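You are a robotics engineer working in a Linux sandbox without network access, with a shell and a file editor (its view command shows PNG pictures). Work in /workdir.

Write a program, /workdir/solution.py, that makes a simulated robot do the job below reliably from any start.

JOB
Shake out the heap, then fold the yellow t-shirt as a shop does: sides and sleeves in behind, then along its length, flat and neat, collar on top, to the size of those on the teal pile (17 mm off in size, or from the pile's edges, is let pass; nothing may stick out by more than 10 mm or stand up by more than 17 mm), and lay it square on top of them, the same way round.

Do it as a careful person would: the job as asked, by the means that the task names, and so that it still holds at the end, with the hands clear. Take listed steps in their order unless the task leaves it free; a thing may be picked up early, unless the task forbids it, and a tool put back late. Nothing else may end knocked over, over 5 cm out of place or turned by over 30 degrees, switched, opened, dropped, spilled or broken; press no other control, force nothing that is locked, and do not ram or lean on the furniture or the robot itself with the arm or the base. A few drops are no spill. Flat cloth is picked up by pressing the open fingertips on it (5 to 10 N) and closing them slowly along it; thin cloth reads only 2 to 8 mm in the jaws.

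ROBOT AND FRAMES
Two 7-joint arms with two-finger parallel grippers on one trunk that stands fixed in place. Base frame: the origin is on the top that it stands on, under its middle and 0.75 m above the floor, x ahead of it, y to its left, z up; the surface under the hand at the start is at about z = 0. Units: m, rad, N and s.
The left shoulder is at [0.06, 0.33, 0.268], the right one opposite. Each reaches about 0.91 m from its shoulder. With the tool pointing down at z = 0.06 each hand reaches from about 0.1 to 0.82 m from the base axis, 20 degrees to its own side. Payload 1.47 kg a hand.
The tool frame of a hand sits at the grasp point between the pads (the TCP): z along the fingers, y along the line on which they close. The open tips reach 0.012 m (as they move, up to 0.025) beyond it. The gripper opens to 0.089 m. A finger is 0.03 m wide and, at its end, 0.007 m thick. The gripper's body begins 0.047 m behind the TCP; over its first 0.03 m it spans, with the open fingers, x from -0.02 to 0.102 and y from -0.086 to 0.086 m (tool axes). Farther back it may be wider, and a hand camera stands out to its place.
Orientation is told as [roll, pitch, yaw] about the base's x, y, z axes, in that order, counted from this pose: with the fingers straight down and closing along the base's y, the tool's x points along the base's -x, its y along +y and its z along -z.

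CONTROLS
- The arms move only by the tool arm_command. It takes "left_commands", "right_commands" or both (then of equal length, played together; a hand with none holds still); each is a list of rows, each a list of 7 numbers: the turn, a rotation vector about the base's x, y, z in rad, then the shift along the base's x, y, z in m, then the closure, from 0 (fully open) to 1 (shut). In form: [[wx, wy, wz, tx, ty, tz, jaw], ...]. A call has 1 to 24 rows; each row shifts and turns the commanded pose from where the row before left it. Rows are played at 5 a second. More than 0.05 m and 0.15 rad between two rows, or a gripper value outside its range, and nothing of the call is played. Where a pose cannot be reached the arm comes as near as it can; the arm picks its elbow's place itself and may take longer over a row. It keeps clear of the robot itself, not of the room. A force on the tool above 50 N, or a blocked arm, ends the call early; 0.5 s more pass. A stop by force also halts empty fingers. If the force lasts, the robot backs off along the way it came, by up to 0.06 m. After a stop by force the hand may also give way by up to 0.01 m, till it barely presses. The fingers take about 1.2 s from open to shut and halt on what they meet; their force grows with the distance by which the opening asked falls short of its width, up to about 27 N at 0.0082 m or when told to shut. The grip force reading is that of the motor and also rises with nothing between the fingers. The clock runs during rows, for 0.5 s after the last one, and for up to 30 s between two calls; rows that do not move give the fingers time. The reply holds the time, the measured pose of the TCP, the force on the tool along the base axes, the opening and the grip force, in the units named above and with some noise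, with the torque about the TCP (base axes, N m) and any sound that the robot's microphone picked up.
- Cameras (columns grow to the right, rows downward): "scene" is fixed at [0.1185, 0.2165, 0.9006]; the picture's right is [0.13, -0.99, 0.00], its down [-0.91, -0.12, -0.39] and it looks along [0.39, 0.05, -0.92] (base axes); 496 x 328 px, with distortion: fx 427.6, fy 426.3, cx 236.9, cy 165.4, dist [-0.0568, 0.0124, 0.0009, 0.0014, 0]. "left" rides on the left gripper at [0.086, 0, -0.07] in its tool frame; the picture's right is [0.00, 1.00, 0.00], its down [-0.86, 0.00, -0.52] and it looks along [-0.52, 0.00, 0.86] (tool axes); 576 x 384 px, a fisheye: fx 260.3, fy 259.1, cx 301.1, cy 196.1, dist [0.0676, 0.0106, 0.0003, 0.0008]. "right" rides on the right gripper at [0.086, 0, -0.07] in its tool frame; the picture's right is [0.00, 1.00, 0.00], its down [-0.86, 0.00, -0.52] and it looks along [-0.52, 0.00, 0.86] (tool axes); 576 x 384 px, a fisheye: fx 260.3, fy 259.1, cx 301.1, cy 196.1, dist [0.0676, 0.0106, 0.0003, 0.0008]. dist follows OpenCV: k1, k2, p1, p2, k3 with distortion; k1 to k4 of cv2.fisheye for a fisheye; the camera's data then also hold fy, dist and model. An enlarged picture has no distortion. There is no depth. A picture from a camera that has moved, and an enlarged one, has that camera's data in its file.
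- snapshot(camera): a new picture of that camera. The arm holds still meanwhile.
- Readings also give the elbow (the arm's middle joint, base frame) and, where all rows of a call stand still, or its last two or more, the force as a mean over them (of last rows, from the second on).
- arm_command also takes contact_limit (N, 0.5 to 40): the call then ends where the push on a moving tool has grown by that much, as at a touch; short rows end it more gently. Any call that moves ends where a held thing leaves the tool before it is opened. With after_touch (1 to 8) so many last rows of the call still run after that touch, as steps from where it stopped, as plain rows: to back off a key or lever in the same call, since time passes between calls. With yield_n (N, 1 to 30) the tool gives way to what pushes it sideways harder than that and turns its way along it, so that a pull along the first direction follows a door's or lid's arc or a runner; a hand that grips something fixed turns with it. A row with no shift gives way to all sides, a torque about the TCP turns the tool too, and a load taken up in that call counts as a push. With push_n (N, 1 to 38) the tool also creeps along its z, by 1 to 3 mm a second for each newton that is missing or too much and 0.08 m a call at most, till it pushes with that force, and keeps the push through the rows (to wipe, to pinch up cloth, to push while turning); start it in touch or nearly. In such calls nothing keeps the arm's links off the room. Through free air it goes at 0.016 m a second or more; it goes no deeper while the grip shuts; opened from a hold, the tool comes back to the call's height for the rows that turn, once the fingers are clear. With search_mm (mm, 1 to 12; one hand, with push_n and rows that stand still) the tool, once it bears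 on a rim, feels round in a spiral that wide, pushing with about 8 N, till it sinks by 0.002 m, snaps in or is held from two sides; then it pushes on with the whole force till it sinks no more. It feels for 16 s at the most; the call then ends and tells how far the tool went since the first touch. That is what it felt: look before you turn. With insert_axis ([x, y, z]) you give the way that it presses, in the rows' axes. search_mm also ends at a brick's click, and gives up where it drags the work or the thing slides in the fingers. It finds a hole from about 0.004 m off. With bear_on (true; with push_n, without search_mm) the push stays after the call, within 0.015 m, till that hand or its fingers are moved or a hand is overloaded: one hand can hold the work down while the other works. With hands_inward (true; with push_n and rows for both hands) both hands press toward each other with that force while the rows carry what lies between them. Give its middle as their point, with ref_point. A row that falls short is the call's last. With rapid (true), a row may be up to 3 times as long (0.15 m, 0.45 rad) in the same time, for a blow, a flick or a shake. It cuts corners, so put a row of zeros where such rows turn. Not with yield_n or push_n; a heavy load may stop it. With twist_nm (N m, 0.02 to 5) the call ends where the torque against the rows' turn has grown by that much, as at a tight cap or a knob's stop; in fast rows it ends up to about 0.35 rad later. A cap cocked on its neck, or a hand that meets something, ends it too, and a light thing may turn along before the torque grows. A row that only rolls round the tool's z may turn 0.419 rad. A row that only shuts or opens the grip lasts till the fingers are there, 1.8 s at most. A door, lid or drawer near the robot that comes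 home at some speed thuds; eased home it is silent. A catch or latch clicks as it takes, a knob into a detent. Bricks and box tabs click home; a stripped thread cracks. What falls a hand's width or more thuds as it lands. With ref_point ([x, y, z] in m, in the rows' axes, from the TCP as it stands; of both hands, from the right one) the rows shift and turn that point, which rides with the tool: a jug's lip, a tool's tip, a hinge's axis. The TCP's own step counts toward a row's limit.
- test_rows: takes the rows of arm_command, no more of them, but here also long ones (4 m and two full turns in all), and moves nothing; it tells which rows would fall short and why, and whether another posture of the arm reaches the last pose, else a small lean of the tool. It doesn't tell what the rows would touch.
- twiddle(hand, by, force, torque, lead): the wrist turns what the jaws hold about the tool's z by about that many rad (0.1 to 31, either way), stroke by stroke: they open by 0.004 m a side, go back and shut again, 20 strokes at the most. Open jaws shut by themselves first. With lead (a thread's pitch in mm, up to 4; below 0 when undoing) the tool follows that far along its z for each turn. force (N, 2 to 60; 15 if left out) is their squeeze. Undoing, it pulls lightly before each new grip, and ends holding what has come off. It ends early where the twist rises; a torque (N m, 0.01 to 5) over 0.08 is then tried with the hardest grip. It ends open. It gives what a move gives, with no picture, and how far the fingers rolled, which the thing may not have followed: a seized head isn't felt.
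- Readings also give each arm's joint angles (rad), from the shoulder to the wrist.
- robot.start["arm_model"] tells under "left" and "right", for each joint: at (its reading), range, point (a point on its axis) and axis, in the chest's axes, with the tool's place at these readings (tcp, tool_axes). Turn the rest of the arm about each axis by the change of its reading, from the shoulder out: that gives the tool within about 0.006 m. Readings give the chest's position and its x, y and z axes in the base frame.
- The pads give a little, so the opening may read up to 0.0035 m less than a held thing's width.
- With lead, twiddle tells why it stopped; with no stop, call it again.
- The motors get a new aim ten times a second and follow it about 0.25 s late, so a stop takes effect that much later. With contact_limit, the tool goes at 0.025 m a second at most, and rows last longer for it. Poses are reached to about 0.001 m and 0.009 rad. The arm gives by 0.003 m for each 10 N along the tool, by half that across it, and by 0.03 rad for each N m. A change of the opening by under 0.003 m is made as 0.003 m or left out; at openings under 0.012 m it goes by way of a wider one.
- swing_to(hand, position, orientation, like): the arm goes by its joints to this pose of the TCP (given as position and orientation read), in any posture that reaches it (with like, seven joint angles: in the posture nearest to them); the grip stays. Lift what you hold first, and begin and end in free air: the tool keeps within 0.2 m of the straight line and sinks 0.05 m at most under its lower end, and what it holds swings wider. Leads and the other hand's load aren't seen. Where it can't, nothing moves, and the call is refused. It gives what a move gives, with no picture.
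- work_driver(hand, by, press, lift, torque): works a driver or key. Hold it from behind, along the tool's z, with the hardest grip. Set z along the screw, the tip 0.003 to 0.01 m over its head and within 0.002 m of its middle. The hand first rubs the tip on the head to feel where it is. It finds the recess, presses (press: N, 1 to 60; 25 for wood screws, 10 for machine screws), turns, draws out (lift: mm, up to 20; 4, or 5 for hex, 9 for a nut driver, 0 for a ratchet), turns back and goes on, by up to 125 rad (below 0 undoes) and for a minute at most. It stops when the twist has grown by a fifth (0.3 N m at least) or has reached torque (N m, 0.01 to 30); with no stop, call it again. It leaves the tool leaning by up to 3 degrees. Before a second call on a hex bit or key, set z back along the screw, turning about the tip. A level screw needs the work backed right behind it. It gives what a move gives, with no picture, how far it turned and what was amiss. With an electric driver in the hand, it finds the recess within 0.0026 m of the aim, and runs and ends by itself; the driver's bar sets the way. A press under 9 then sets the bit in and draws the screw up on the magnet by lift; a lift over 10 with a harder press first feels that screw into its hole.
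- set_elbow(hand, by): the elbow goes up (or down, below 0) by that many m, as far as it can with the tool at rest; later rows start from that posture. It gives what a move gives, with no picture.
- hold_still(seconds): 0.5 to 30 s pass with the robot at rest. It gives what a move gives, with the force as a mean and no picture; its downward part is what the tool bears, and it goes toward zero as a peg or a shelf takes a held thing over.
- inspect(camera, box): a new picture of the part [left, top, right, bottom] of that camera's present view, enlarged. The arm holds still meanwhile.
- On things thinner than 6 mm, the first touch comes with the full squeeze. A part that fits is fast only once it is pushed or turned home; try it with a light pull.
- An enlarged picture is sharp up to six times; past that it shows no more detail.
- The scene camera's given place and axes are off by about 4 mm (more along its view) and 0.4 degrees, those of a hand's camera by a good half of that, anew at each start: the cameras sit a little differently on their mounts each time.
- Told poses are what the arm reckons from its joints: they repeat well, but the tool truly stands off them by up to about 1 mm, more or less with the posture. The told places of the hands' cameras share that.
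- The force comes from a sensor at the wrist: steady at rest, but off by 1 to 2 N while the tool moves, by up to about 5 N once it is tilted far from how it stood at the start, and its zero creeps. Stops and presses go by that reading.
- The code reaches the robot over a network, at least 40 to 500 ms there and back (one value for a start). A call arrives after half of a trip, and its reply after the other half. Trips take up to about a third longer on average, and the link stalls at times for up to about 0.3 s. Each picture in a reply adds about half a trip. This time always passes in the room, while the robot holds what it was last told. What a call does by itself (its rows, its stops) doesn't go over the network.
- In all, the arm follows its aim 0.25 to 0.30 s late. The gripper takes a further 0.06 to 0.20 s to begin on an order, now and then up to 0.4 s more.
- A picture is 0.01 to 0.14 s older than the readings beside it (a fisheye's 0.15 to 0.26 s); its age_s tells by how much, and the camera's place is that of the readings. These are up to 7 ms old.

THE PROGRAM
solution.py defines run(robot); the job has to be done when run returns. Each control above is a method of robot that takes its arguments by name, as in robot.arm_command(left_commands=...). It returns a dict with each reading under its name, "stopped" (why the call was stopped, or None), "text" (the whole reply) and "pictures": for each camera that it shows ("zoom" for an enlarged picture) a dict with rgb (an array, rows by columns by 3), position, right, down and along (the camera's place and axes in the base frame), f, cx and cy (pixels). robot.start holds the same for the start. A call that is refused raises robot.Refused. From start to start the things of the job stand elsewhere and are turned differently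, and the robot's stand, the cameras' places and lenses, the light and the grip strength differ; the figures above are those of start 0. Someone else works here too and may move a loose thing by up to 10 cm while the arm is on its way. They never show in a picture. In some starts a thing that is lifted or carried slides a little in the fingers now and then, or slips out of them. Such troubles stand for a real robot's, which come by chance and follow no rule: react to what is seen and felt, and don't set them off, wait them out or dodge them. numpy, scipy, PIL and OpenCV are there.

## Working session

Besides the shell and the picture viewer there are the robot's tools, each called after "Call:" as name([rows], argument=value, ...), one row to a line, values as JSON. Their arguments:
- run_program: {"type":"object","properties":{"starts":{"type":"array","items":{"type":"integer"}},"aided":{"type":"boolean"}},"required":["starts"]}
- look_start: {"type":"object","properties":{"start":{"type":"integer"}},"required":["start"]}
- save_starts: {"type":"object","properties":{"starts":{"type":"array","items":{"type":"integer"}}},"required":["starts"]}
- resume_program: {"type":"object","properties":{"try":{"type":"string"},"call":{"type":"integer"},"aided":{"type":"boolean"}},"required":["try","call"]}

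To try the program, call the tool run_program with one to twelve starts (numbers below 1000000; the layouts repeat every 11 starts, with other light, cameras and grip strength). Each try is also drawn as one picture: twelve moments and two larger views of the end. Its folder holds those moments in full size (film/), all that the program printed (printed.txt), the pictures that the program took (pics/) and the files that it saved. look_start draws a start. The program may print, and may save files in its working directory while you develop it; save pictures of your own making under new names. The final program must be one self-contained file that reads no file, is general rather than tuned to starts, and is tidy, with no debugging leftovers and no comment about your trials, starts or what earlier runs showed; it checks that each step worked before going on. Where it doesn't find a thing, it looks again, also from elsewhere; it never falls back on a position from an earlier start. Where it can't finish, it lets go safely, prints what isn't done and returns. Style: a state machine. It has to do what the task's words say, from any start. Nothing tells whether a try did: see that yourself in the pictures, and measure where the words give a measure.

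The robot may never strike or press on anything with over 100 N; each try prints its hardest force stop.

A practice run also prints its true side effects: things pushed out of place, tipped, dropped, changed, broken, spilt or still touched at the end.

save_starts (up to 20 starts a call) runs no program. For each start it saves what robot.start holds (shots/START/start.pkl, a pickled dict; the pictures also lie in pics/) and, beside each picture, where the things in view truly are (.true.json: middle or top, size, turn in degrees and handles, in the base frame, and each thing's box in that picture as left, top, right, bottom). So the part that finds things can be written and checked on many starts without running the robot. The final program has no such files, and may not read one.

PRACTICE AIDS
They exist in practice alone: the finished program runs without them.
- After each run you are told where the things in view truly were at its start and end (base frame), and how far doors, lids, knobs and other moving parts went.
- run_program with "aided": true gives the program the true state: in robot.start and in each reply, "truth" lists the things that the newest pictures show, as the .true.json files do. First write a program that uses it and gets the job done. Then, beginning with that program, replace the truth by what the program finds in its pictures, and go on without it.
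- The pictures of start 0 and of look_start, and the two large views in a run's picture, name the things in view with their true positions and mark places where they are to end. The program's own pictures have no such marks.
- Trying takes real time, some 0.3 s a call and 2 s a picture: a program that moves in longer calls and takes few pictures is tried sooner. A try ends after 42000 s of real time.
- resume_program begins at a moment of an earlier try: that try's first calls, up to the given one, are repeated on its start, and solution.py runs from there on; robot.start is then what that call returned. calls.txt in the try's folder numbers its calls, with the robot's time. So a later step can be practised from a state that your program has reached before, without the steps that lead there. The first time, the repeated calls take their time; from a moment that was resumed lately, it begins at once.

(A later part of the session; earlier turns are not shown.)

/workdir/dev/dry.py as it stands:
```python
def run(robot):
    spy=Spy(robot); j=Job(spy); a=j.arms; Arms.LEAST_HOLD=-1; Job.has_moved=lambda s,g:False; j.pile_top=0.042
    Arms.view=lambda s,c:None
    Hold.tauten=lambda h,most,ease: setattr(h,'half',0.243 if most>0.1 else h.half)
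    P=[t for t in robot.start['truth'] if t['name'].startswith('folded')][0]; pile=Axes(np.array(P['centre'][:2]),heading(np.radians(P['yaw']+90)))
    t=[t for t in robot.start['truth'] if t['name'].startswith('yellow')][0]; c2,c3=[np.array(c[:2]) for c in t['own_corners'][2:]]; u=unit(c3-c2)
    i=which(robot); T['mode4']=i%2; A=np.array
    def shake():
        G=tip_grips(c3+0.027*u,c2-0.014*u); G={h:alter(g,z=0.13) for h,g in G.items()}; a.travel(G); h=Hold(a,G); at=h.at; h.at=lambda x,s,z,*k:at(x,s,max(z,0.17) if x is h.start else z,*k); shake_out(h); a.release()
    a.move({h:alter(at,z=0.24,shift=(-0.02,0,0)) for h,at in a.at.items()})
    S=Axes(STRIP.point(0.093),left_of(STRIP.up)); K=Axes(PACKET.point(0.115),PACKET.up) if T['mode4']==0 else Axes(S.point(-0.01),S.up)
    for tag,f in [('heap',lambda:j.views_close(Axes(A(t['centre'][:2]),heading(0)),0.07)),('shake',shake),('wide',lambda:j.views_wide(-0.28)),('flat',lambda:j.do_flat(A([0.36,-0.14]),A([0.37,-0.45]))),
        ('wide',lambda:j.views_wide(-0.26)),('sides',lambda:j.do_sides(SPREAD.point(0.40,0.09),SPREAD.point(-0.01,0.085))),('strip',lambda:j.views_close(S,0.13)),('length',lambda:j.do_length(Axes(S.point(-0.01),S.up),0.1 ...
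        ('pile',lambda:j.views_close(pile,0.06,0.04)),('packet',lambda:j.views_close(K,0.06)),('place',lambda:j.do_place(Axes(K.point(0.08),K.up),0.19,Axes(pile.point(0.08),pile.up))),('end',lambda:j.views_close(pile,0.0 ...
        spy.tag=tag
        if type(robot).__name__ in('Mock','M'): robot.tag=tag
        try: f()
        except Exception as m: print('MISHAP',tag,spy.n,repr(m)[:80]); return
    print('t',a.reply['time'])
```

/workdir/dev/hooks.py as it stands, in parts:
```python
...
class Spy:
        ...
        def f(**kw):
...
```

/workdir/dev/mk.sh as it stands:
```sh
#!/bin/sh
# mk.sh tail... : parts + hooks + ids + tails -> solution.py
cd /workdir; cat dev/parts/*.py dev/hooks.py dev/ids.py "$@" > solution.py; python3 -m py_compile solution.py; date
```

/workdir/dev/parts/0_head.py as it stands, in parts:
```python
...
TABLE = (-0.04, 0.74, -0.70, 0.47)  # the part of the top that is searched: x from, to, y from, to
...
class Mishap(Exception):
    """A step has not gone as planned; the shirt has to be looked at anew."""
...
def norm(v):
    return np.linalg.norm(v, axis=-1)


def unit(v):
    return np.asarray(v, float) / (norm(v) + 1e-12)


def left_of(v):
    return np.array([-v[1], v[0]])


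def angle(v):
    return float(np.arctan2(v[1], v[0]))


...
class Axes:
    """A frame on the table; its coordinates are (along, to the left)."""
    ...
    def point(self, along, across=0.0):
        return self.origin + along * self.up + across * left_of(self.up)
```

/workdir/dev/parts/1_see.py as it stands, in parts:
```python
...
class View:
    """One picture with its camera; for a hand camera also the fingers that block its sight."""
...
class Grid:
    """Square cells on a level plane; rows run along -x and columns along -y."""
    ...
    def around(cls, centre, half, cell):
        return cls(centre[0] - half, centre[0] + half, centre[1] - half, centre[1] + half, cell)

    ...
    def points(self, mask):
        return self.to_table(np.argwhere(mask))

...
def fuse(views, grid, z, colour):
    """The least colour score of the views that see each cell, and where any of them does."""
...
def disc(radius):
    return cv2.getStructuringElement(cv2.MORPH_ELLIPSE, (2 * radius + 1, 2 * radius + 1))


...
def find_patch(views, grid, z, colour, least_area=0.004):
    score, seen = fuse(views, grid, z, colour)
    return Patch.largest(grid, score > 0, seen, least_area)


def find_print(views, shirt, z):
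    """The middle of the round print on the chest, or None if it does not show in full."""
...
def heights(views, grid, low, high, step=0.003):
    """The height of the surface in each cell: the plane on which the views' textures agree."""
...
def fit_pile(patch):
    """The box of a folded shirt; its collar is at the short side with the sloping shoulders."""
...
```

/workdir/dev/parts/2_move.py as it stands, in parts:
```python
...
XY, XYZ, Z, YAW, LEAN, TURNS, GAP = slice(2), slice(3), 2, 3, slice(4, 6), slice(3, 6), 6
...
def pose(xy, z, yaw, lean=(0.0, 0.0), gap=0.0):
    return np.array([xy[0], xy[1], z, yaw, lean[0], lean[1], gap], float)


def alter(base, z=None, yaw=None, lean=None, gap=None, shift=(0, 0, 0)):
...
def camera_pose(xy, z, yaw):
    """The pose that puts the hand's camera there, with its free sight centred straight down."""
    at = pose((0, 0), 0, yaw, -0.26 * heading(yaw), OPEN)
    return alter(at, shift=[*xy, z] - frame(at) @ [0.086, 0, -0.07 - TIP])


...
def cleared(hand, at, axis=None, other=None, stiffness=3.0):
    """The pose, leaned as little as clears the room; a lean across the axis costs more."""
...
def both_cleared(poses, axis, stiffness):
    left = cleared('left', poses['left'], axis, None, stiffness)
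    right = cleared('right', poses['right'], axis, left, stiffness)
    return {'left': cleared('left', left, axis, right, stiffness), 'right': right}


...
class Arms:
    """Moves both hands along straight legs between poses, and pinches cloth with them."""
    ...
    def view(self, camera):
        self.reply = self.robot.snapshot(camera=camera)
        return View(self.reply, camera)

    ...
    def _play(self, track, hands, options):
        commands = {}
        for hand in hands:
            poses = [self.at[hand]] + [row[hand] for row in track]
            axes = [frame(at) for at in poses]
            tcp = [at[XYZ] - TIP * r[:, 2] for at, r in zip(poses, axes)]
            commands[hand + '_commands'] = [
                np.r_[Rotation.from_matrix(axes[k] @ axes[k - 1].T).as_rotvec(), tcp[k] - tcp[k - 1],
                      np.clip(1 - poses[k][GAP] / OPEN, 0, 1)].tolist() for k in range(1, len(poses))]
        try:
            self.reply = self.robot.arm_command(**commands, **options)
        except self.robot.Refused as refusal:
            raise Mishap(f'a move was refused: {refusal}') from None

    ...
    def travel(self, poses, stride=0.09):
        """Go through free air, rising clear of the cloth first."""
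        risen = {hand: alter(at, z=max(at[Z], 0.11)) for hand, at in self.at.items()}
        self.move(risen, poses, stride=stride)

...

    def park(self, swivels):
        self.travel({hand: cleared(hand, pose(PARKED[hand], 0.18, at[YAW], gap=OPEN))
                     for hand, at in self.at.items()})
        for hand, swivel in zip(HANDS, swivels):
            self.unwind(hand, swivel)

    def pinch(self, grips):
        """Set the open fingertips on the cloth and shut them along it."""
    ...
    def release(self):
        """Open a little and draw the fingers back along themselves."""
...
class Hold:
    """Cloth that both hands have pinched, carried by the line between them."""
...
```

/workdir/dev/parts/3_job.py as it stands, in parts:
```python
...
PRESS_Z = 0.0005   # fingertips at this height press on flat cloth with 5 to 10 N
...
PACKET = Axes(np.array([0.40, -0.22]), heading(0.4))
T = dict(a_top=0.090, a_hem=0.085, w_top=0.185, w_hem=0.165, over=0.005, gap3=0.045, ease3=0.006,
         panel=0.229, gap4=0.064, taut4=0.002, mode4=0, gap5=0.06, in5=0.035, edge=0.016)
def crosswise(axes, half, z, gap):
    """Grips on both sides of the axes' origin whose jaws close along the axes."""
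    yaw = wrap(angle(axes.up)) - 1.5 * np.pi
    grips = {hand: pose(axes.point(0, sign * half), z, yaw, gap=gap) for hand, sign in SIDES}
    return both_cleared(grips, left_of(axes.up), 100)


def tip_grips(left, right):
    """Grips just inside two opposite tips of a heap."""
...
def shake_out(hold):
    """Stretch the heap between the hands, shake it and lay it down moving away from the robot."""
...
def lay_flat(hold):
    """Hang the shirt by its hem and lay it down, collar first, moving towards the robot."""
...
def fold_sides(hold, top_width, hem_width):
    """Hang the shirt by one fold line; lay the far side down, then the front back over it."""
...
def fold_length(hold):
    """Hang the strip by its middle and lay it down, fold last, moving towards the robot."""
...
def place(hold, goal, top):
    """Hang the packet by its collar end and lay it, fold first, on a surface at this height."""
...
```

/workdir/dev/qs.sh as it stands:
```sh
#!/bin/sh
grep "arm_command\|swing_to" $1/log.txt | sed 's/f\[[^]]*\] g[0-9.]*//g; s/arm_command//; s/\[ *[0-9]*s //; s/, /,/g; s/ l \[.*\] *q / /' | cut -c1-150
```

```bash
cd /workdir/dev; cat swv.py tp.py t2.py; cat e3.py | head -150; ls ../runs; nproc; free -g | head -2
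```

```text
"""record the tool paths between parkings, replay them with the pinv model for several swivels, print margins"""
import sys,io,contextlib; sys.path.insert(0,'dev')
from mock import *
B=np.arange(-0.9,0.91,0.3); H=('left','right')
def fkv(K,q):
    n=len(q); R=np.tile(np.eye(3),(n,1,1)); t=np.zeros((n,3)); P=[];A=[]
    for i in range(7):
        P.append(R@K.pt[i]+t); A.append(R@K.ax[i]); Q=Rot.from_rotvec((q[:,i]-K.q0[i])[:,None]*K.ax[i]).as_matrix()
        t=t+np.einsum('nij,nj->ni',R,K.pt[i]-Q@K.pt[i]); R=R@Q
    return R@K.tcp+t,R@K.R,np.stack(P,1),np.stack(A,1)
def play(K,q,W):
    out=[]; p0,R0=W[0]; jump=np.zeros(len(q)); marg=np.full(len(q),9.)
    for p1,R1 in W[1:]:
        rv=Rot.from_matrix(R1@R0.T).as_rotvec(); qo=q.copy(); d=max(np.linalg.norm(p1-p0)/0.05,np.linalg.norm(rv)/0.15)
        if d>1e-6:
          for j in list(np.linspace(0,1,int(2+2*d))[1:])+[1]:
            pp,RR,P,A=fkv(K,q); e=np.c_[p0+(p1-p0)*j-pp,0.3*Rot.from_matrix(Rot.from_rotvec(rv*j).as_matrix()@R0@RR.transpose(0,2,1)).as_rotvec()]
            Jt=np.concatenate([np.cross(A,pp[:,None]-P),0.3*A],2); q=q+(Jt@np.linalg.solve(Jt.transpose(0,2,1)@Jt+4e-4*np.eye(6),e[...,None]))[...,0]
        if d>1e-6 or not out: pp,RR,P,A=fkv(K,q); T=pp-0.247*RR[:,:,2]; t=np.linspace(0,1,5)[:,None,None]; S=np.concatenate([P[:,1]+(P[:,3]-P[:,1])*t[2:],P[:,3]+(P[:,4]-P[:,3])*t[1:],[T,T+0.08*RR[:,:,2],T+0.16*RR[:,:,2]]]).transpose(1,0,2)
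        m=np.minimum(q-K.lim[:,0],K.lim[:,1]-q); m[:,3]+=0.3; marg=np.minimum(marg,m.min(1)); jump=np.maximum(jump,np.abs(q-qo).max(1)/max(d,1)); out.append(S); p0,R0=p1,R1
    return np.array(out),marg,jump,q
res={}
for n in map(int,sys.argv[1:]):
    segs=[]
    class M(Mock):
        def check(s,note): pass
        def solve(s,h): return s.q[h],0
        def reply(s,pics=None):
            s.jump=0; r=Mock.reply(s,pics)
            for h in H: r.update({h+'_position':list(s.cmd[h][0]),h+'_orientation':Rot.from_matrix(s.cmd[h][1]@R0.T).as_euler('xyz').tolist()})
            return r
        def row_done(s):
            if segs:
                for h in H: segs[-1][h].append(tuple(s.cmd[h]))
    g={'__name__':'__main__'}; exec(open('solution.py').read(),g); m=M(n,False); m.jump=0
    def unwind(a,h,sw):
        if h=='left': segs.append({'tag':m.tag+str(sum(s['tag'][:-1]==m.tag for s in segs))})
        at=a.at[h]; sg=1 if h=='left' else -1; az=g['azimuth'](h,at[:2]); segs[-1][h]=[tuple(m.cmd[h])]
        segs[-1]['q'+h]=np.array([g['joints_for'](m.start,h,*m.cmd[h],[-sg*az-b,-0.3,b,2.3,0,1.1,sg*(at[3]-az+np.pi)]) for b in B])
    g['Arms'].unwind=unwind
    with contextlib.redirect_stdout(io.StringIO()): g['run'](m)
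    for s in segs:
        o={h:play(m.K[h],s['q'+h].copy(),s[h]) for h in H}; sc={}
        for h in H:
            S,marg,jump,q=o[h]; pole=np.hypot(S[...,0]+0.02,S[...,1]).min((0,2))-0.07; low=S[:,:,:7,2].min((0,2))-0.12
            sc[h]=np.array([marg,jump,np.minimum(pole,low),np.abs(q-np.c_[q[:,0]*0,q[:,1],q[:,2]*0,q[:,3:]])[:,[0,2]].max(1)])
        D=np.linalg.norm(o['left'][0][::2,:,None,:,None]-o['right'][0][::2,None,:,None,:],axis=-1).min((0,3,4))-0.095
        res.setdefault(s['tag'],[]).append((sc,D))
np.set_printoptions(linewidth=200,precision=2,suppress=True)
for tag,L in res.items():
    D=np.min([d for _,d in L],0); sc={h:np.array([s[h] for s,_ in L]) for h in H}; v={}
    for h in H: a=sc[h]; v[h]=(a[:,0].min(0),a[:,1].max(0),a[:,2].min(0),a[:,3].max(0))
    ok={h:np.minimum.reduce([v[h][0]/0.6,(0.9-v[h][1])/0.4,v[h][2]/0.04,np.full(len(B),1.)]) for h in H}
    S=np.minimum(np.minimum(ok['left'][:,None],ok['right']),D/0.02)-0.03*(v['left'][3][:,None]+v['right'][3]); i,j=np.unravel_index(S.argmax(),S.shape)
    print(tag,'best %.1f %.1f'%(B[i],B[j]),'arms %.3f'%D[i,j],*['%s lim %.2f jump %.2f room %.3f wind %.1f'%(h[0],*[x[k] for x in v[h]]) for h,k in zip(H,(i,j))],'| L',np.round(np.clip(S[:,j],-1,1),1),'R',np.round(np.clip(S[i],-1,1),1))
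    import os
    if tag in os.environ.get('TAGS',''):
        for h in H: print('  ',h,'lim',v[h][0],'jump',v[h][1],'room',v[h][2],'wind',v[h][3])
        print(np.round(D*1e3).astype(int))
"""offline helpers: load the program's parts, and pictures of runs as Views"""
import json,glob,sys,cv2,numpy as np
from scipy.spatial.transform import Rotation
G={'__name__':'sol'}; sys.modules['sol']=sys.modules[__name__]
exec(''.join(open(f).read() for f in sorted(glob.glob('/workdir/dev/parts/*.py'))),G)
if 'tool_axes' not in G: G['tool_axes']=lambda r,h: Rotation.from_euler('xyz',r[h+'_orientation']).as_matrix()@np.diag([-1.,1,-1])
globals().update({k:v for k,v in G.items() if not k.startswith('__')})
def load(png,gap=None):
    p=json.load(open(png[:-4]+'.json')); p['rgb']=cv2.imread(png)[...,::-1].copy(); c=png[:-4].split('_')[-1]; r={'pictures':{c:p}}
    if c in('left','right'):
        d,a,y=[np.array(p[k]) for k in('down','along','right')]; R=Rotation.from_matrix(np.c_[-0.856*d-0.517*a,y,-0.517*d+0.856*a]).as_matrix()
        r.update({c+'_position':np.array(p['position'])-R@[0.086,0,-0.07],c+'_orientation':Rotation.from_matrix(R@np.diag([-1.,1,-1])).as_euler('xyz'),c+'_finger_gap':gap})
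    v=View(r,c)
    if gap is None: v.hand=None
    return v
def paint(views,grid,z):
    s=np.zeros(grid.shape+(3,)); n=np.zeros(grid.shape+(1,))+1e-6
    for v in views:
        w=grid.seen(v,z)[...,None]; s+=grid.sample(v,v.rgb,z)*w; n+=w
    return np.ascontiguousarray((s/n).astype(np.uint8)[...,::-1])
def px(grid,p): return tuple(int(round(v)) for v in ((grid.corner-np.asarray(p)[:2])/grid.cell)[::-1])
def dots(im,grid,P,col,r=0):
    for p in np.atleast_2d(P):
        if np.isfinite(p).all(): cv2.circle(im,px(grid,p),r,col,-1 if r<3 else 1)
def runs(n): return sorted(glob.glob(f'/workdir/runs/{n}_start*'),key=lambda s:int(s.split('start')[1]))
def pics(d,c='right'): return sorted(glob.glob(d+f'/pics/*_{c}.png'))
sys.path.insert(0,'/workdir/dev')
from mont import mont
from tp import *
ims=[]
for d in runs('009')[0:5:2]:
    for c,n in(('left',1),('right',2),('right',4)):
        g=Grid(0.15,0.74,-0.6,0.05) if c=='right' else Grid(0.25,0.65,0.08,0.5,0.0013)
        v=load(pics(d,c)[n]); s=find_patch([v],g,0.004,yellowness); ch=find_print([v],s,0.004); im=paint([v],g,0.004)
        dots(im,g,s.outline,(255,0,0)); dots(im,g,s.outline[s.corners()],(0,0,255),4); dots(im,g,s.diameter(),(0,255,0),7)
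        if ch is not None: dots(im,g,ch,(0,255,0),4)
        ims.append(im)
mont([ims[i] for i in(0,3,1,4,2,5)],'view/a.png',6,260)
def zoom(a,c,box):
    r=a.robot.inspect(camera=c,box=box); a.n+=1; return r['pictures']['zoom']
def look(a,tag,y=-0.47):
    L=a.at['left']
    up={h:alter(a.at[h],z=max(a.at[h][2],0.10)) for h in HANDS}
    a.move(up,{'left':pose((0.40,0.36),0.18,L[3],gap=0.04),'right':camera_pose('right',(0.40,y,0.45),0.40,-1.5*np.pi)},fast=True,speed=0.07); stamp(a,'look '+tag)
    p,t=shot(a,'right',tag); return View(p),t
def pile_of(r):
    for t in r.get('truth',[]):
        if t['name'].startswith('folded') and t['centre'][2]>0.02: return np.array(t['centre'][:2]),np.radians(t['yaw']+90)
def first(a,robot):
    t=truth(robot.start,'start')
    c2,c3=np.array(t['own_corners'][2][:2]),np.array(t['own_corners'][3][:2]); u=unit(c3-c2); v=perp(u); c=np.array(t['centre'][:2])
    a.move({h:alter(a.at[h],z=0.24,dxy=(-0.02,0)) for h in HANDS},{'left':camera_pose('left',(c[0]-0.03,c[1],0.40),-0.25,-np.pi),'right':camera_pose('right',(0.33,0.06,0.40),0.3,-2.6)},fast=True)
    shot(a,'left'); r=robot.snapshot(camera='right'); pile=pile_of(r) or pile_of(robot.start); log('pile',pile)
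    far=c3+0.016*u+0.002*v
    L=pose(far,0.0005,wrap_yaw('left',far,ang(-u)),gap=0.042)
    near=c2-0.002*u+0.003*v; d=dirv(ang(u)+0.25); al=perp(d)
    R=pose(near,0.001,wrap_yaw('right',near,ang(d)-np.pi/2,-4.2,np.pi),0.4*al*np.sign(al[1]),gap=0.05); R=in_reach('right',R,al)
    a.move({'left':alter(L,z=0.12),'right':alter(R,z=0.12)},fast=True,speed=0.08); stamp(a,'above')
    pinch(a,{'left':L,'right':R})
    turn=np.pi/2-ang(u); yl=L[3]+turn; yr=min(R[3]+turn,-0.6)
    def both(x,y,z,lean,w=0.243):
        return {'left':in_reach('left',pose((x,y+w),z,yl,(lean,0))),'right':in_reach('right',pose((x,y-w),z,yr,(lean,0)))}
    a.move({'left':alter(L,z=0.1,gap=0,dxy=0.02*u),'right':alter(R,z=0.1,gap=0,dxy=-0.02*u)},
           {'left':pose((0.42,0.3),0.22,(L[3]+yl)/2),'right':pose((0.30,0.0),0.22,(R[3]+yr)/2,(0,0.3))},
           both(0.33,0,0.36,0.2,0.21),both(0.33,-0.04,0.42,0.2)); stamp(a,'high')
    a.move(both(0.30,-0.27,0.34,0.1),both(0.35,-0.27,0.29,0.15),both(0.50,-0.27,0.12,0.2),both(0.61,-0.27,0.025,0.25),both(0.62,-0.27,0.012,0.3)); stamp(a,'laid')
    release(a,HANDS); return pile
def second(a,t,V):
    h0,h1=[np.array(c[:2]) for c in t['own_corners'][:2]]; m=unit(h0-h1); up=-perp(m)
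    G={h:pose(c+0.008*up-V['inset']*o,0.0005,ang(up)-1.5*np.pi,gap=0.042) for h,(c,o) in {'left':(h0,m),'right':(h1,-m)}.items()}
    a.move({h:alter(G[h],z=0.08) for h in HANDS},fast=True,speed=0.08)
    pinch(a,G); w=np.linalg.norm((G['left']-G['right'])[:2])/2+V['taut']
    th=0.2; d=dirv(th); n=perp(d); H=np.array([0.245,-0.29])
    def both(s,z,lean): return fit2({h:pose(H+s*d+sg*w*n,z,G[h][3]+th-ang(up),lean*d) for h,sg in(('left',1),('right',-1))},d)
    a.move({h:alter(G[h],z=0.05,gap=0) for h in HANDS},both(0.22,0.25,0.6),both(0.33,0.42,1.15),both(0.39,0.445,1.35),{**both(0.40,0.445,1.35),'n':2}); stamp(a,'hem high'); shot(a,'right','hang')
    a.move(both(0.385,0.41,1.3),both(0.33,0.35,1.1),both(0.20,0.215,0.7),both(0.06,0.07,0.4),both(0.015,0.022,0.3),both(0.0,0.009,0.3)); stamp(a,'laid2')
    release(a,HANDS)
def third(a,t,V):
    h0,h1=[np.array(c[:2]) for c in t['own_corners'][:2]]; N=np.array(t['neck'][:2]); H=(h0+h1)/2; up=unit(N-H); m=perp(up)
    Ph=H+0.095*unit(h0-h1)+0.006*up; Ps=N+0.095*m-V['sh']*up; e=unit(Ps-Ph); w=np.linalg.norm(Ps-Ph)/2+0.002
    G=fit2({'left':pose(Ps,V['z'],ang(e)-2*np.pi,gap=V['gap']),'right':pose(Ph,V['z'],ang(e)-np.pi,gap=V['gap'])},e,100)
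    a.move({h:alter(G[h],z=0.10) for h in HANDS},fast=True,speed=0.08); shot(a,'left'); shot(a,'right')
    pinch(a,G)
    th=1.05; d=dirv(th); b=-perp(d); M=np.array([0.42,-0.09]); ap=V['gap']/2-0.004
    def both(s,z,lean,fw=0.):
        o=fit2({h:pose(M+s*b+sg*w*d,z,G[h][3]+th-ang(e),lean*b) for h,sg in(('left',1),('right',-1))},b)
        for p in o.values(): p[:3]+=ap*frame(p)[:,2]
        return o
    a.move({h:alter(G[h],z=0.04,gap=0) for h in HANDS},both(0.02,0.2,0.2,0.2),both(0.0,0.37,0.3,0.55),{**both(0.0,0.38,0.3,0.55),'n':2}); stamp(a,'line high'); shot(a,'left','hang'); shot(a,'right')
    k=V['k']
    a.move(both(k-0.355,0.355,0.3,0.55),both(k-0.27,0.27,0.3,0.35),both(k-0.185,0.185,0.3,0.1),both(0.15,0.165,0.35),both(0.08,0.10,0.5),both(0.02,0.045,0.6),both(0.,0.012+ap*0.82,0.6)); stamp(a,'side folded')
    release(a,HANDS); return M+0.095*b,d
def strip(view,c,d,half=0.15):
    res=0.002; x1,y1=0.74,0.25; im=view.ortho(0.1,x1,-0.62,y1,res,0.008).astype(float)
    y=((im[...,0]+im[...,1])/2-im[...,2])/(im.sum(-1)/3+1)>0.4
    n,lab,st,_=cv2.connectedComponentsWithStats(cv2.morphologyEx(y.astype(np.uint8),cv2.MORPH_OPEN,np.ones((3,3))))
    if n<2: return c+0.215*d,d,0.19
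    r,q=np.nonzero(lab==1+st[1:,4].argmax()); P=np.c_[x1-r*res,y1-q*res]
    for _ in range(2):
        A=(P-c)@d; B=(P-c)@perp(d); s=np.linspace(-half,half,16); E=np.array([[B[np.abs(A-v)<0.01].min(),B[np.abs(A-v)<0.01].max()] if (np.abs(A-v)<0.01).any() else [-0.095,0.095] for v in s])
        f=np.polyfit(s,E.mean(1),1); c=c+f[1]*perp(d); d=unit(d+f[0]*perp(d))
    A=(P-c)@d; log('strip',c,d,'width',np.round(E[:,1]-E[:,0],3).tolist(),'len',A.min(),A.max())
    return c+np.percentile(A,99.8)*d,d,float(np.median(E[6:10,1]-E[6:10,0]))
def pair(a,F,d,w,z,gap):
    m=perp(d); G=fit2({h:pose(F+sg*w*m,z,ang(d)-1.5*np.pi,-sg*0.12*m,gap) for h,sg in(('left',1),('right',-1))},m,30); ap=gap/2-0.004
    a.move({h:alter(G[h],z=0.10) for h in HANDS},fast=True,speed=0.07); pinch(a,G)
    def both(xy,z,t,lean=0.):
        o=fit2({h:pose(np.array(xy)+sg*w*perp(dirv(t)),z,t-1.5*np.pi,lean*dirv(t)-sg*0.12*perp(dirv(t))) for h,sg in(('left',1),('right',-1))},dirv(t),1.5)
        for p in o.values(): p[:3]+=ap*frame(p)[:,2]
        return o
    return both,ap
def fourth(a,top,d,wd,V):
    F=top-0.226*d; t0=ang(d); pk=V['peel']; both,ap=pair(a,F,d,wd/2-0.016,0.003+V['z'],V['gap4'])
    th=0.4; u=dirv(th); B=np.array([0.40,-0.22])
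    a.move(both(F,0.04,t0),both(F+0.08*pk*d,0.13,t0,0.2),both(F+0.15*pk*d,0.235,t0,0.6),{**both(B+0.23*u,0.25,th,0.8),'n':3}); stamp(a,'packet high'); shot(a,'left','hang'); shot(a,'right')
    a.move(both(B+0.215*u,0.22,th,0.7),both(B+0.12*u,0.13,th,0.5),both(B+0.04*u,0.055,th,0.5),both(B,0.014+0.9*ap,th,0.5)); stamp(a,'packet laid')
    release(a,HANDS); return B+0.115*u,u
def fifth(a,top,d,wd,pile,V):
    both,ap=pair(a,top-0.035*d,d,wd/2-0.018,0.004+V['z'],0.06); t0=ang(d); F=top-0.035*d; c,th=pile; u=dirv(th); E=c+0.08*u
    a.move(both(F,0.05,t0),both(F-0.08*d,0.14,t0,0.2),both(F-0.16*d,0.23,t0,0.3),{**both(E-0.2*u,0.27,th),'n':3}); stamp(a,'packet high'); shot(a,'left','hang'); shot(a,'right')
    a.move(both(E-0.19*u,0.245,th),both(E-0.10*u,0.16,th,-0.1),both(E-0.03*u,0.09,th,-0.3),both(E,0.058+0.9*ap,th,-0.45)); stamp(a,'on pile'); release(a,HANDS)
def zlay(a,top,d,wd,pile,V):
    F=top-0.022*d; both,ap=pair(a,F,d,wd/2-0.018,0.002+V['z'],0.045); t0=ang(d); c,th=pile; u=dirv(th); E=c+0.092*u
    a.move(both(F,0.04,t0),both(F-0.12*d,0.19,t0,0.3),both(F-0.25*d,0.38,t0,0.7),both((0.36,-0.03),0.47,(t0+th)/2,0.3),{**both(E,0.47,th,0.2),'n':3}); stamp(a,'strip high'); shot(a,'left','hang'); shot(a,'right'); shot(a,'scene')
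    a.move(both(E-0.015*u,0.44,th,0.15),both(E-0.11*u,0.35,th),both(E-0.21*u,0.25,th),both(E-0.10*u,0.16,th,-0.1),both(E-0.03*u,0.09,th,-0.3),both(E,0.058+0.9*ap,th,-0.45)); stamp(a,'on pile'); release(a,HANDS)
def final(a,c):
    a.move({h:alter(a.at[h],z=0.17) for h in HANDS},{'left':pose((0.42,0.36),0.2,a.at['left'][3],gap=0.04),'right':camera_pose('right',(c[0]+0.08,c[1],0.40),0.30,-3.2)},fast=True,speed=0.07)
    shot(a,'right','end'); shot(a,'scene','end')
def run(robot):
    a=Arms(robot); i=[0,1,2,3,4,5,7,8,9,10,11,12].index(which(robot))
    V=dict(inset=[0.018,0.008][i%2],taut=[0.0,0.003][i//2%2],gap=[0.036,0.05,0.064][i%3],z=[0.0005,-0.001][i//6],sh=0.012,k=[0.38,0.40][i//3%2],gap4=[0.064,0.044][i%2],peel=[1,0,1,0,0,1,1,0,1,0,0,1][i],out=1)
    log('variant',i,V); mock=hasattr(robot,'shelf')
    pile=first(a,robot); v,t=look(a,'S1')
    if mock: t={'own_corners':[[0.355,-0.135,0],[0.37,-0.445,0]]}
    second(a,t,V); v,t=look(a,'S2')
    if mock: t={'own_corners':[[0.215,-0.14,0],[0.275,-0.44,0]],'neck':[0.655,-0.207,0]}
    c,d=third(a,t,V); v,t=look(a,'S3',-0.33)
    S=(c+0.215*d,d,0.19) if mock else strip(v,c,d)
    if i%4==3: zlay(a,*S,pile,V)
    else:
        c,d=fourth(a,*S,V); v,t=look(a,'S4',-0.33); fifth(a,*((c+0.115*d,d,0.19) if mock else strip(v,c,d,0.07)),pile,V)
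    final(a,pile[0])
002_start1
003_start0
004_start0
005_start0
005_start11
006_start0
006_start1
006_start2
006_start3
006_start4
006_start5
007_start0
008_start0
008_start1
008_start10
008_start11
008_start12
008_start2
008_start3
008_start4
008_start5
008_start7
008_start8
008_start9
009_start0
009_start1
009_start10
009_start11
009_start12
009_start2
009_start3
009_start4
009_start5
009_start7
009_start8
009_start9
010_start0
010_start1
010_start10
010_start2
010_start4
010_start6
2
               total        used        free      shared  buff/cache   available
Mem:               3           0           3           0           0           3
```

```bash
cd /workdir; ls runs/009_start4 runs/009_start4/pics | head -60; cat dev/mont.py dev/t1.py; cat shots/0/pics/000_scene.true.json | head -c 2500
```

```text
runs/009_start4:
calls.txt
film
film.png
log.txt
pics
printed.txt
solution.py

runs/009_start4/pics:
000_left.json
000_left.png
000_right.json
000_right.png
000_scene.json
000_scene.png
002_left.json
002_left.png
003_right.json
003_right.png
013_right.json
013_right.png
019_right.json
019_right.png
024_right.json
024_right.png
026_left.json
026_left.png
027_right.json
027_right.png
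032_left.json
032_left.png
033_right.json
033_right.png
039_right.json
039_right.png
044_left.json
044_left.png
045_right.json
045_right.png
051_right.json
051_right.png
056_left.json
056_left.png
058_right.json
058_right.png
063_right.json
063_right.png
064_scene.json
064_scene.png
import sys,cv2,numpy as np
def mont(files,out,cols=4,w=480,labels=None):
    ims=[]
    for i,f in enumerate(files):
        im=cv2.imread(f) if isinstance(f,str) else f
        h=int(im.shape[0]*w/im.shape[1]); im=cv2.resize(im,(w,h),interpolation=cv2.INTER_AREA if w<im.shape[1] else cv2.INTER_CUBIC)
        lab=labels[i] if labels else (f[-28:] if isinstance(f,str) else str(i))
        cv2.putText(im,lab,(3,14),0,0.45,(0,0,255),1)
        ims.append(im)
    H=max(i.shape[0] for i in ims)
    ims=[np.pad(i,((0,H-i.shape[0]),(0,0),(0,0))) for i in ims]
    while len(ims)%cols: ims.append(ims[0]*0)
    cv2.imwrite(out,np.vstack([np.hstack(ims[i:i+cols]) for i in range(0,len(ims),cols)]))
if __name__=='__main__':
    mont(sys.argv[4:],sys.argv[1],int(sys.argv[2]),int(sys.argv[3]))
from tp import *
import re,time
for d in runs('009'):
    L=open(d+'/log.txt').read(); t0=0
    tr=lambda tag:(lambda m:(np.array(eval(m[1])),np.array(eval(m[2]))))(re.search(r'TRUTH '+tag+r'.*?(\[\[.*?\]\]) neck (\[.*?\])',L))
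    g=Grid(*TABLE); o=d.split('_')[-1]
    v=load(pics(d,'left')[1]); s=find_patch([v],g,0.004,yellowness); D=s.diameter(); C,_=tr('start'); u=unit((C[3]-C[2])[:2]); D=D if (D[1]-D[0])@u>0 else D[::-1]
    o+=' near %s far %s da %.2f'%(np.round(Axes(C[2,:2],u).local(D[0])*1e3),np.round(Axes(C[3,:2],u).local(D[1])*1e3),angle(D[1]-D[0])-angle(u))
    v=load(pics(d)[1]); p=find_patch([v],Grid.around((0.23,0.08),0.2,0.0015),0.031,tealness); b=fit_pile(p); m=re.search(r'pile \(array\((.*?)\), (?:np.float64\()?([-.\d]+)',L)
    o+=' | pile %s %.1f %.3f %.3f'%(np.round(Axes(np.array(eval(m[1])),heading(float(m[2]))).local(b.axes.origin)*1e3),np.degrees(angle(b.axes.up)-float(m[2])),b.length,b.width)
    v=load(pics(d)[2]); s=find_patch([v],g,0.004,yellowness); c=find_print([v],s,0.004); h=find_hem(s,c); C,_=tr('S1')
    o+=' | hem %s'%(None if h is None else np.round((np.array(h)-C[:2,:2]).ravel()*1e3))
    if d[-2:] in('t1','t4'): print(o); continue
    v=load(pics(d)[4]); s=find_patch([v],g,0.004,yellowness); c=find_print([v],s,0.004); sp=fit_spread(s,c)
    o+=' | %s'%(None if sp is None else np.round(sp.ends([-0.095,-0.055,0])[:,1]*1e3))
    print(o)
{"time_s": 0.0, "things": [{"name": "yellow t-shirt", "centre": [0.442, 0.291, 0.032], "corners": [[0.315, 0.281, 0.008], [0.371, 0.21, 0.002], [0.558, 0.33, 0.003], [0.521, 0.373, 0.004]], "top_z": 0.111, "own_corners": [[0.461, 0.368, 0.001], [0.447, 0.297, 0.001], [0.333, 0.273, 0.001], [0.532, 0.321, 0.001]], "lies_open": 0.21, "neck": [0.396, 0.218, 0.005], "box": [184, 137, 263, 240]}, {"name": "folded teal t-shirt", "centre": [0.214, 0.06, 0.031], "size": [0.189, 0.229, 0.021], "yaw": -91.0, "tilt": 0, "foot_top_z": [0.021, 0.042], "box": [277, 244, 372, 339]}, {"name": "folded teal t-shirt", "centre": [0.218, 0.058, 0.01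], "size": [0.189, 0.229, 0.021], "yaw": -91.0, "tilt": 0, "foot_top_z": [-0.002, 0.022], "box": [276, 255, 283, 339]}]}
```

View /workdir/start0/pics/000_scene.png

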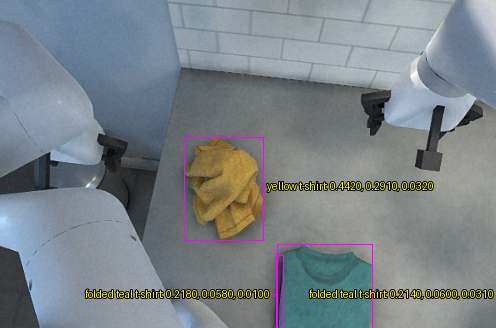

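```bash
cd /workdir/dev; cat > parts/4_run.py <<'EOF'
# ---------------------------------------------------------------- the state machine

@dataclass
class Sight:
    """The shirt as last seen, and the middle of its print if that shows."""
    views: list
    shirt: Patch
    chest: np.ndarray


class Job:
    """Each state is a method that looks, acts and returns the next state, or None at the end."""

    def __init__(self, robot):
        self.arms = Arms(robot)
        self.first_views = [View(robot.start, camera) for camera in robot.start['pictures']]
        self.sight = None
        self.pile = None
        self.pile_top = 0.0
        self.doubted = None

    # ------------------------------------------------------------ looking

    def take_views(self, hand, spots, z, yaw):
        views = []
        for spot in spots:
            self.arms.travel({hand: cleared(hand, camera_pose(spot, z, yaw))})
            views.append(self.arms.view(hand))
        return views

    def views_wide(self, y):
        return self.take_views('right', [(0.37, y + k) for k in (0.15, 0, -0.15)], 0.43, -1.5 * np.pi)

    def views_close(self, axes, span, base=0.0):
        spots = [axes.point(k * span) for k in (-1, 0, 1)]
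        return self.take_views('left', spots, base + 0.305, angle(axes.up) - 1.5 * np.pi)

    def search(self, colour):
        """About where the cloth of this colour lies, looking from one place after another."""
        def largest(views):
            patches = [find_patch([view], Grid(*TABLE, 0.004), 0.02, colour) for view in views]
            return max(filter(None, patches), key=lambda patch: patch.area, default=None)

        patch = largest(self.first_views)
        for hand, spot in LOOKOUTS:
            if patch and patch.area > 0.012:
                return patch.centre
            self.arms.park()
            patch = largest(self.take_views(hand, [spot], 0.4, -1.5 * np.pi))
        raise Mishap('nothing of that colour is in sight')

    def behold(self, views, z):
        """The shirt, if all of it is in these views."""
        shirt = find_patch(views, Grid(*TABLE), z, yellowness)
        self.sight = Sight(views, shirt, find_print(views, shirt, z)) if shirt else None
        return self.sight if shirt and shirt.whole else None

    def measure_pile(self, near):
        for _ in range(3):
            views = self.views_close(near, 0.06, 0.04)
            grid = Grid.around(near.origin, 0.24, 0.0015)
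            patch = find_patch(views, grid, 0.03, tealness, 0.02)
            if patch is None:
                near = Axes(self.search(tealness), near.up)
                continue
            self.pile_top = float(np.median(heights(views, Grid.around(patch.centre, 0.06, 0.0015), 0, 0.12)))
            self.pile = fit_pile(find_patch(views, grid, self.pile_top - 0.01, tealness, 0.02))
            if norm(self.pile.axes.origin - near.origin) < 0.02 and self.pile.axes.up @ near.up > 0.98:
                return
            near = self.pile.axes
        raise Mishap('the pile cannot be measured')

    # ------------------------------------------------------------ taking hold

    def has_moved(self, grips):
        """Whether the cloth round the hovering hands differs from the last sight of it."""
        shirt = self.sight.shirt
        if self.doubted is not None and norm(shirt.centre - self.doubted) < 0.005:
            return False
        outer, inner = cv2.dilate(shirt.mask, disc(7)) > 0, cv2.erode(shirt.mask, disc(7)) > 0
        for hand, at in grips.items():
            score, seen = fuse([self.arms.view(hand)], shirt.grid, at[Z] + 0.004, yellowness)
            wrong = shirt.grid.points(seen & np.where(score > 0, ~outer, inner))
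            if np.sum(norm(wrong - at[XY]) < 0.045) * shirt.grid.cell ** 2 > 0.0004:
                self.doubted = shirt.centre
                return True
        return False

    def take(self, grips, **hold):
        self.arms.travel({hand: alter(at, shift=(0, 0, 0.11)) for hand, at in grips.items()}, 0.08)
        if self.has_moved(grips):
            raise Mishap('the shirt has been moved')
        self.sight = None
        self.arms.pinch(grips)
        return Hold(self.arms, grips, **hold)

    def do_shake(self, left, right):
        shake_out(self.take(tip_grips(left, right)))
        self.arms.release()

    def do_flat(self, left, right):
        up = -left_of(unit(left - right))
        hem = Axes((left + right) / 2 + 0.013 * up, up)
        lay_flat(self.take(crosswise(hem, norm(left - right) / 2 - 0.018, PRESS_Z, 0.042)))
        self.arms.release()

    def do_sides(self, shoulder, hem):
        line = unit(shoulder - hem)
        grips = {'left': pose(shoulder - 0.017 * line, PRESS_Z, angle(line) - 2 * np.pi, gap=T['gap3']),
                 'right': pose(hem + 0.014 * line, PRESS_Z, angle(line) - np.pi, gap=T['gap3'])}
        hold = self.take(both_cleared(grips, line, 100), depth=T['gap3'] / 2 - 0.004)
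        fold_sides(hold, T['w_top'], T['w_hem'])
        self.arms.release()

    def do_length(self, fold, width):
        grips = crosswise(fold, width / 2 - T['edge'], PRESS_Z + 0.003, T['gap4'])
        fold_length(self.take(grips, depth=T['gap4'] / 2 - 0.004, stiffness=1.5))
        self.arms.release()

    def do_place(self, line, width, goal):
        grips = crosswise(line, width / 2 - 0.018, PRESS_Z + 0.004, T['gap5'])
        place(self.take(grips, depth=T['gap5'] / 2 - 0.004, stiffness=1.5), goal, self.pile_top)
        self.arms.release()


EOF
python3 - <<'EOF'
import re
p='/workdir/dev/parts/2_move.py'; s=open(p).read()
s=s.replace("def park(self, swivels):","def park(self, swivels=(0.3, 0.0)):")
open(p,'w').write(s)
p='/workdir/dev/parts/3_job.py'; s=open(p).read()
s=s.replace("T = dict(","""LOOKOUTS = (('left', (0.3, 0.2)), ('right', (0.35, -0.3)), ('left', (0.4, 0.0)), ('right', (0.3, -0.55)),
            ('left', (0.4, 0.35)))
# The swivel of the left and the right elbow that keeps the arms apart in each step.
ELBOWS = {'shake': (-0.8, -0.3), 'flat': (-0.2, -0.75), 'sides': (-0.6, -0.6), 'length': (0.15, 0.9),
          'place': (0.75, -0.75)}
T = dict(""")
open(p,'w').write(s)
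p='/workdir/dev/dry.py'; s=open(p).read()
s=s.replace("        try: f()\n","        try:\n            E={'heap':'shake','wide':'flat','wide2':'sides','strip':'length','packet':'place','pile':0,'end':0}\n            if tag in E: a.park(ELBOWS.get(E[tag],(0.3,0)))\n            f()\n").replace("('wide',lambda:j.views_wide(-0.26))","('wide2',lambda:j.views_wide(-0.26))").replace("T['mode4']=i%2","T['mode4']=0")
open(p,'w').write(s)
EOF
cd ..; dev/mk.sh dev/dry.py; python3 dev/mock.py 0 1 2 4 6 10
```

```text
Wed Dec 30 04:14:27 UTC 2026
start 0 t=143 calls 66 swing 2.5 34 strip left unreachable -0.007; | 41 length arms cam/axis 0.001; |
start 1 t=145 calls 67 swing 2.5 35 strip left unreachable -0.007; | 42 length arms cam/axis 0.001; | 60 place arms cam/axis 0.002; |
start 2 t=145 calls 67 swing 2.5 35 strip left unreachable -0.007; | 42 length arms cam/axis 0.001; |
start 4 t=143 calls 66 swing 2.5 34 strip left unreachable -0.007; | 41 length arms cam/axis 0.001; |
start 6 t=145 calls 67 swing 2.5 35 strip left unreachable -0.007; | 42 length arms cam/axis 0.001; | 59 place arms cam/axis 0.005; |
start 10 t=143 calls 66 swing 2.5 34 strip left unreachable -0.007; | 41 length arms cam/axis 0.001; | 58 place arms cam/axis -0.006; arms cam/palm 0.005; |
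```

Call:
run_program(starts=[0,1,6,10], aided=true)

```text
start 0: the program ran to its end; ended at 173 s after 67 calls; force stops 0; side effects: none; picture: runs/011_start0/film.png
truly, at the start (base frame, m): yellow t-shirt middle [0.442, 0.291, 0.032], its own corners (two of the hem, then the upper outer ends) [[0.461, 0.368, 0.001], [0.447, 0.297, 0.001], [0.333, 0.273, 0.001], [0.532, 0.321, 0.001]], the middle of its top edge [0.396, 0.218, 0.005], 21% lying open; folded teal t-shirt middle [0.214, 0.06, 0.031], turned -91.0 degrees; folded teal t-shirt middle [0.218, 0.058, 0.01], turned -91.0 degrees
truly, at the end (base frame, m): yellow t-shirt middle [0.442, 0.291, 0.032], its own corners (two of the hem, then the upper outer ends) [[0.461, 0.368, 0.001], [0.447, 0.297, 0.001], [0.333, 0.273, 0.001], [0.532, 0.321, 0.001]], the middle of its top edge [0.396, 0.218, 0.005], 21% lying open; folded teal t-shirt middle [0.214, 0.06, 0.031], turned -91.0 degrees; folded teal t-shirt middle [0.218, 0.058, 0.01], turned -91.0 degrees
t 173.3

start 1: the program ran to its end; ended at 199 s after 68 calls; force stops 0; side effects: none; picture: runs/011_start1/film.png
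truly, at the start (base frame, m): yellow t-shirt middle [0.497, 0.276, 0.032], its own corners (two of the hem, then the upper outer ends) [[0.49, 0.355, 0.001], [0.501, 0.283, 0.001], [0.4, 0.224, 0.001], [0.573, 0.334, 0.001]], the middle of its top edge [0.477, 0.192, 0.005], 21% lying open; folded teal t-shirt middle [0.2, 0.134, 0.031], turned -78.0 degrees; folded teal t-shirt middle [0.206, 0.139, 0.01], turned -78.0 degrees
truly, at the end (base frame, m): yellow t-shirt middle [0.497, 0.276, 0.032], its own corners (two of the hem, then the upper outer ends) [[0.49, 0.355, 0.001], [0.501, 0.283, 0.001], [0.4, 0.224, 0.001], [0.573, 0.334, 0.001]], the middle of its top edge [0.477, 0.192, 0.005], 21% lying open; folded teal t-shirt middle [0.2, 0.134, 0.031], turned -78.0 degrees; folded teal t-shirt middle [0.206, 0.139, 0.01], turned -78.0 degrees; green tea towel middle [0.339, -0.809, 0.021], its own corners [[0.424, -0.912, 0.007], [0.305, -0.827, 0.001], [0.237, -0.726, 0.035], [0.452, -0.847, 0.018]], 19% lying open
t 198.7

start 6: the program ran to its end; ended at 190 s after 68 calls; force stops 0; side effects: none; picture: runs/011_start6/film.png
truly, at the start (base frame, m): yellow t-shirt middle [0.441, 0.341, 0.032], its own corners (two of the hem, then the upper outer ends) [[0.449, 0.419, 0.001], [0.445, 0.347, 0.001], [0.335, 0.308, 0.001], [0.525, 0.382, 0.001]], the middle of its top edge [0.405, 0.261, 0.005], 21% lying open; folded teal t-shirt middle [0.199, 0.102, 0.031], turned -101.0 degrees; folded teal t-shirt middle [0.203, 0.093, 0.01], turned -101.0 degrees; cookie stamp block middle [0.575, 0.07, 0.632], turned -90.0 degrees; letter tray middle [0.575, 0.34, 0.614], turned -90.0 degrees; letter v tile middle [0.525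, 0.242, 0.626], turned -90.0 degrees
truly, at the end (base frame, m): yellow t-shirt middle [0.441, 0.341, 0.032], its own corners (two of the hem, then the upper outer ends) [[0.449, 0.419, 0.001], [0.445, 0.347, 0.001], [0.335, 0.308, 0.001], [0.525, 0.382, 0.001]], the middle of its top edge [0.405, 0.261, 0.005], 21% lying open; folded teal t-shirt middle [0.199, 0.102, 0.031], turned -101.0 degrees; folded teal t-shirt middle [0.203, 0.093, 0.01], turned -101.0 degrees
t 190.0

start 10: the program ran to its end; ended at 177 s after 67 calls; force stops 0; side effects: none; picture: runs/011_start10/film.png
truly, at the start (base frame, m): yellow t-shirt middle [0.51, 0.271, 0.032], its own corners (two of the hem, then the upper outer ends) [[0.51, 0.35, 0.001], [0.514, 0.277, 0.001], [0.409, 0.226, 0.001], [0.59, 0.321, 0.001]], the middle of its top edge [0.483, 0.188, 0.005], 21% lying open; folded teal t-shirt middle [0.258, 0.041, 0.031], turned -121.0 degrees; folded teal t-shirt middle [0.258, 0.042, 0.01], turned -121.0 degrees
truly, at the end (base frame, m): yellow t-shirt middle [0.51, 0.271, 0.032], its own corners (two of the hem, then the upper outer ends) [[0.51, 0.35, 0.001], [0.514, 0.277, 0.001], [0.409, 0.226, 0.001], [0.59, 0.321, 0.001]], the middle of its top edge [0.483, 0.188, 0.005], 21% lying open; folded teal t-shirt middle [0.258, 0.041, 0.031], turned -121.0 degrees; folded teal t-shirt middle [0.258, 0.042, 0.01], turned -121.0 degrees
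t 177.0
```

```bash
cd /workdir; for s in 0 1 6 10; do echo == $s; grep -B1 TEXT runs/011_start$s/log.txt | cut -c1-330; grep -c swing_to runs/011_start$s/log.txt; done; grep -v snapshot runs/011_start1/log.txt | awk '{print $1,$2,$3,$4,$5,$6,$7}' | tr '\n' ';' | sed 's/arm_command/a/g; s/\[ *[0-9]*s//g' | cut -c1-2500
```

```text
== 0
12
== 1
13
== 6
13
== 10
12
 t=1.2 #1] a 2 l; t=4.6 #2] heap a 7; t=8.1 #3] heap swing_to 7; t=10.6 #4] heap swing_to 7; t=14.4 #5] heap a 14; t=15.9 #6] heap a 2; t=17.3 #7] heap a 2; t=21.6 #8] shake a 12; t=25.6 #9] shake a 14; t=29.8 #10] shake a 11; t=32.5 #11] shake a 4; t=37.4 #12] shake a 15; t=40.6 #13] shake a 7; t=43.1 #14] wide a 5; t=44.8 #15] wide swing_to 7; t=47.0 #16] wide swing_to 7; t=49.5 #17] wide a 7; t=51.9 #18] wide a 3; t=53.6 #19] wide a 3; t=57.9 #20] flat a 11; t=62.1 #21] flat a 12; t=66.5 #22] flat a 17; t=70.8 #23] flat a 16; t=73.4 #24] flat a 7; t=76.7 #25] wide2 a 7; t=79.1 #26] wide2 swing_to 7; t=82.2 #27] wide2 a 6; t=84.7 #28] wide2 a 3; t=86.5 #29] wide2 a 3; t=89.9 #30] sides a 7; t=93.4 #31] sides a 12; t=98.3 #32] sides a 15; t=103.1 #33] sides a 18; t=105.7 #34] sides a 7; t=109.4 #35] strip a 4; t=112.4 #36] strip swing_to 7; t=116.3 #37] strip swing_to 7; t=119.6 #38] strip a 7; t=121.4 #39] strip a 3; t=124.0 #40] strip a 3; t=127.2 #41] length a 6; t=131.4 #42] length a 12; t=135.7 #43] length a 15; t=139.2 #44] length a 10; t=141.7 #45] length a 7; t=144.8 #46] pile a 6; t=147.2 #47] pile swing_to 7; t=151.3 #48] pile swing_to 7; t=153.3 #49] pile a 5; t=154.8 #50] pile a 2; t=156.2 #51] pile a 2; t=158.1 #52] packet a 4; t=160.1 #53] packet swing_to 7; t=162.2 #54] packet swing_to 7; t=164.2 #55] packet a 5; t=165.7 #56] packet a 2; t=167.9 #57] packet a 2; t=170.8 #58] place a 5; t=175.0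 #59] place a 12; t=180.0 #60] place a 19; t=182.9 #61] place a 9; t=186.2 #62] place a 7; t=189.4 #63] end a 7; t=191.3 #64] end swing_to 7; t=193.7 #65] end swing_to 7; t=195.9 #66] end a 5; t=197.3 #67] end a 2; t=198.7 #68] end a 2;
```

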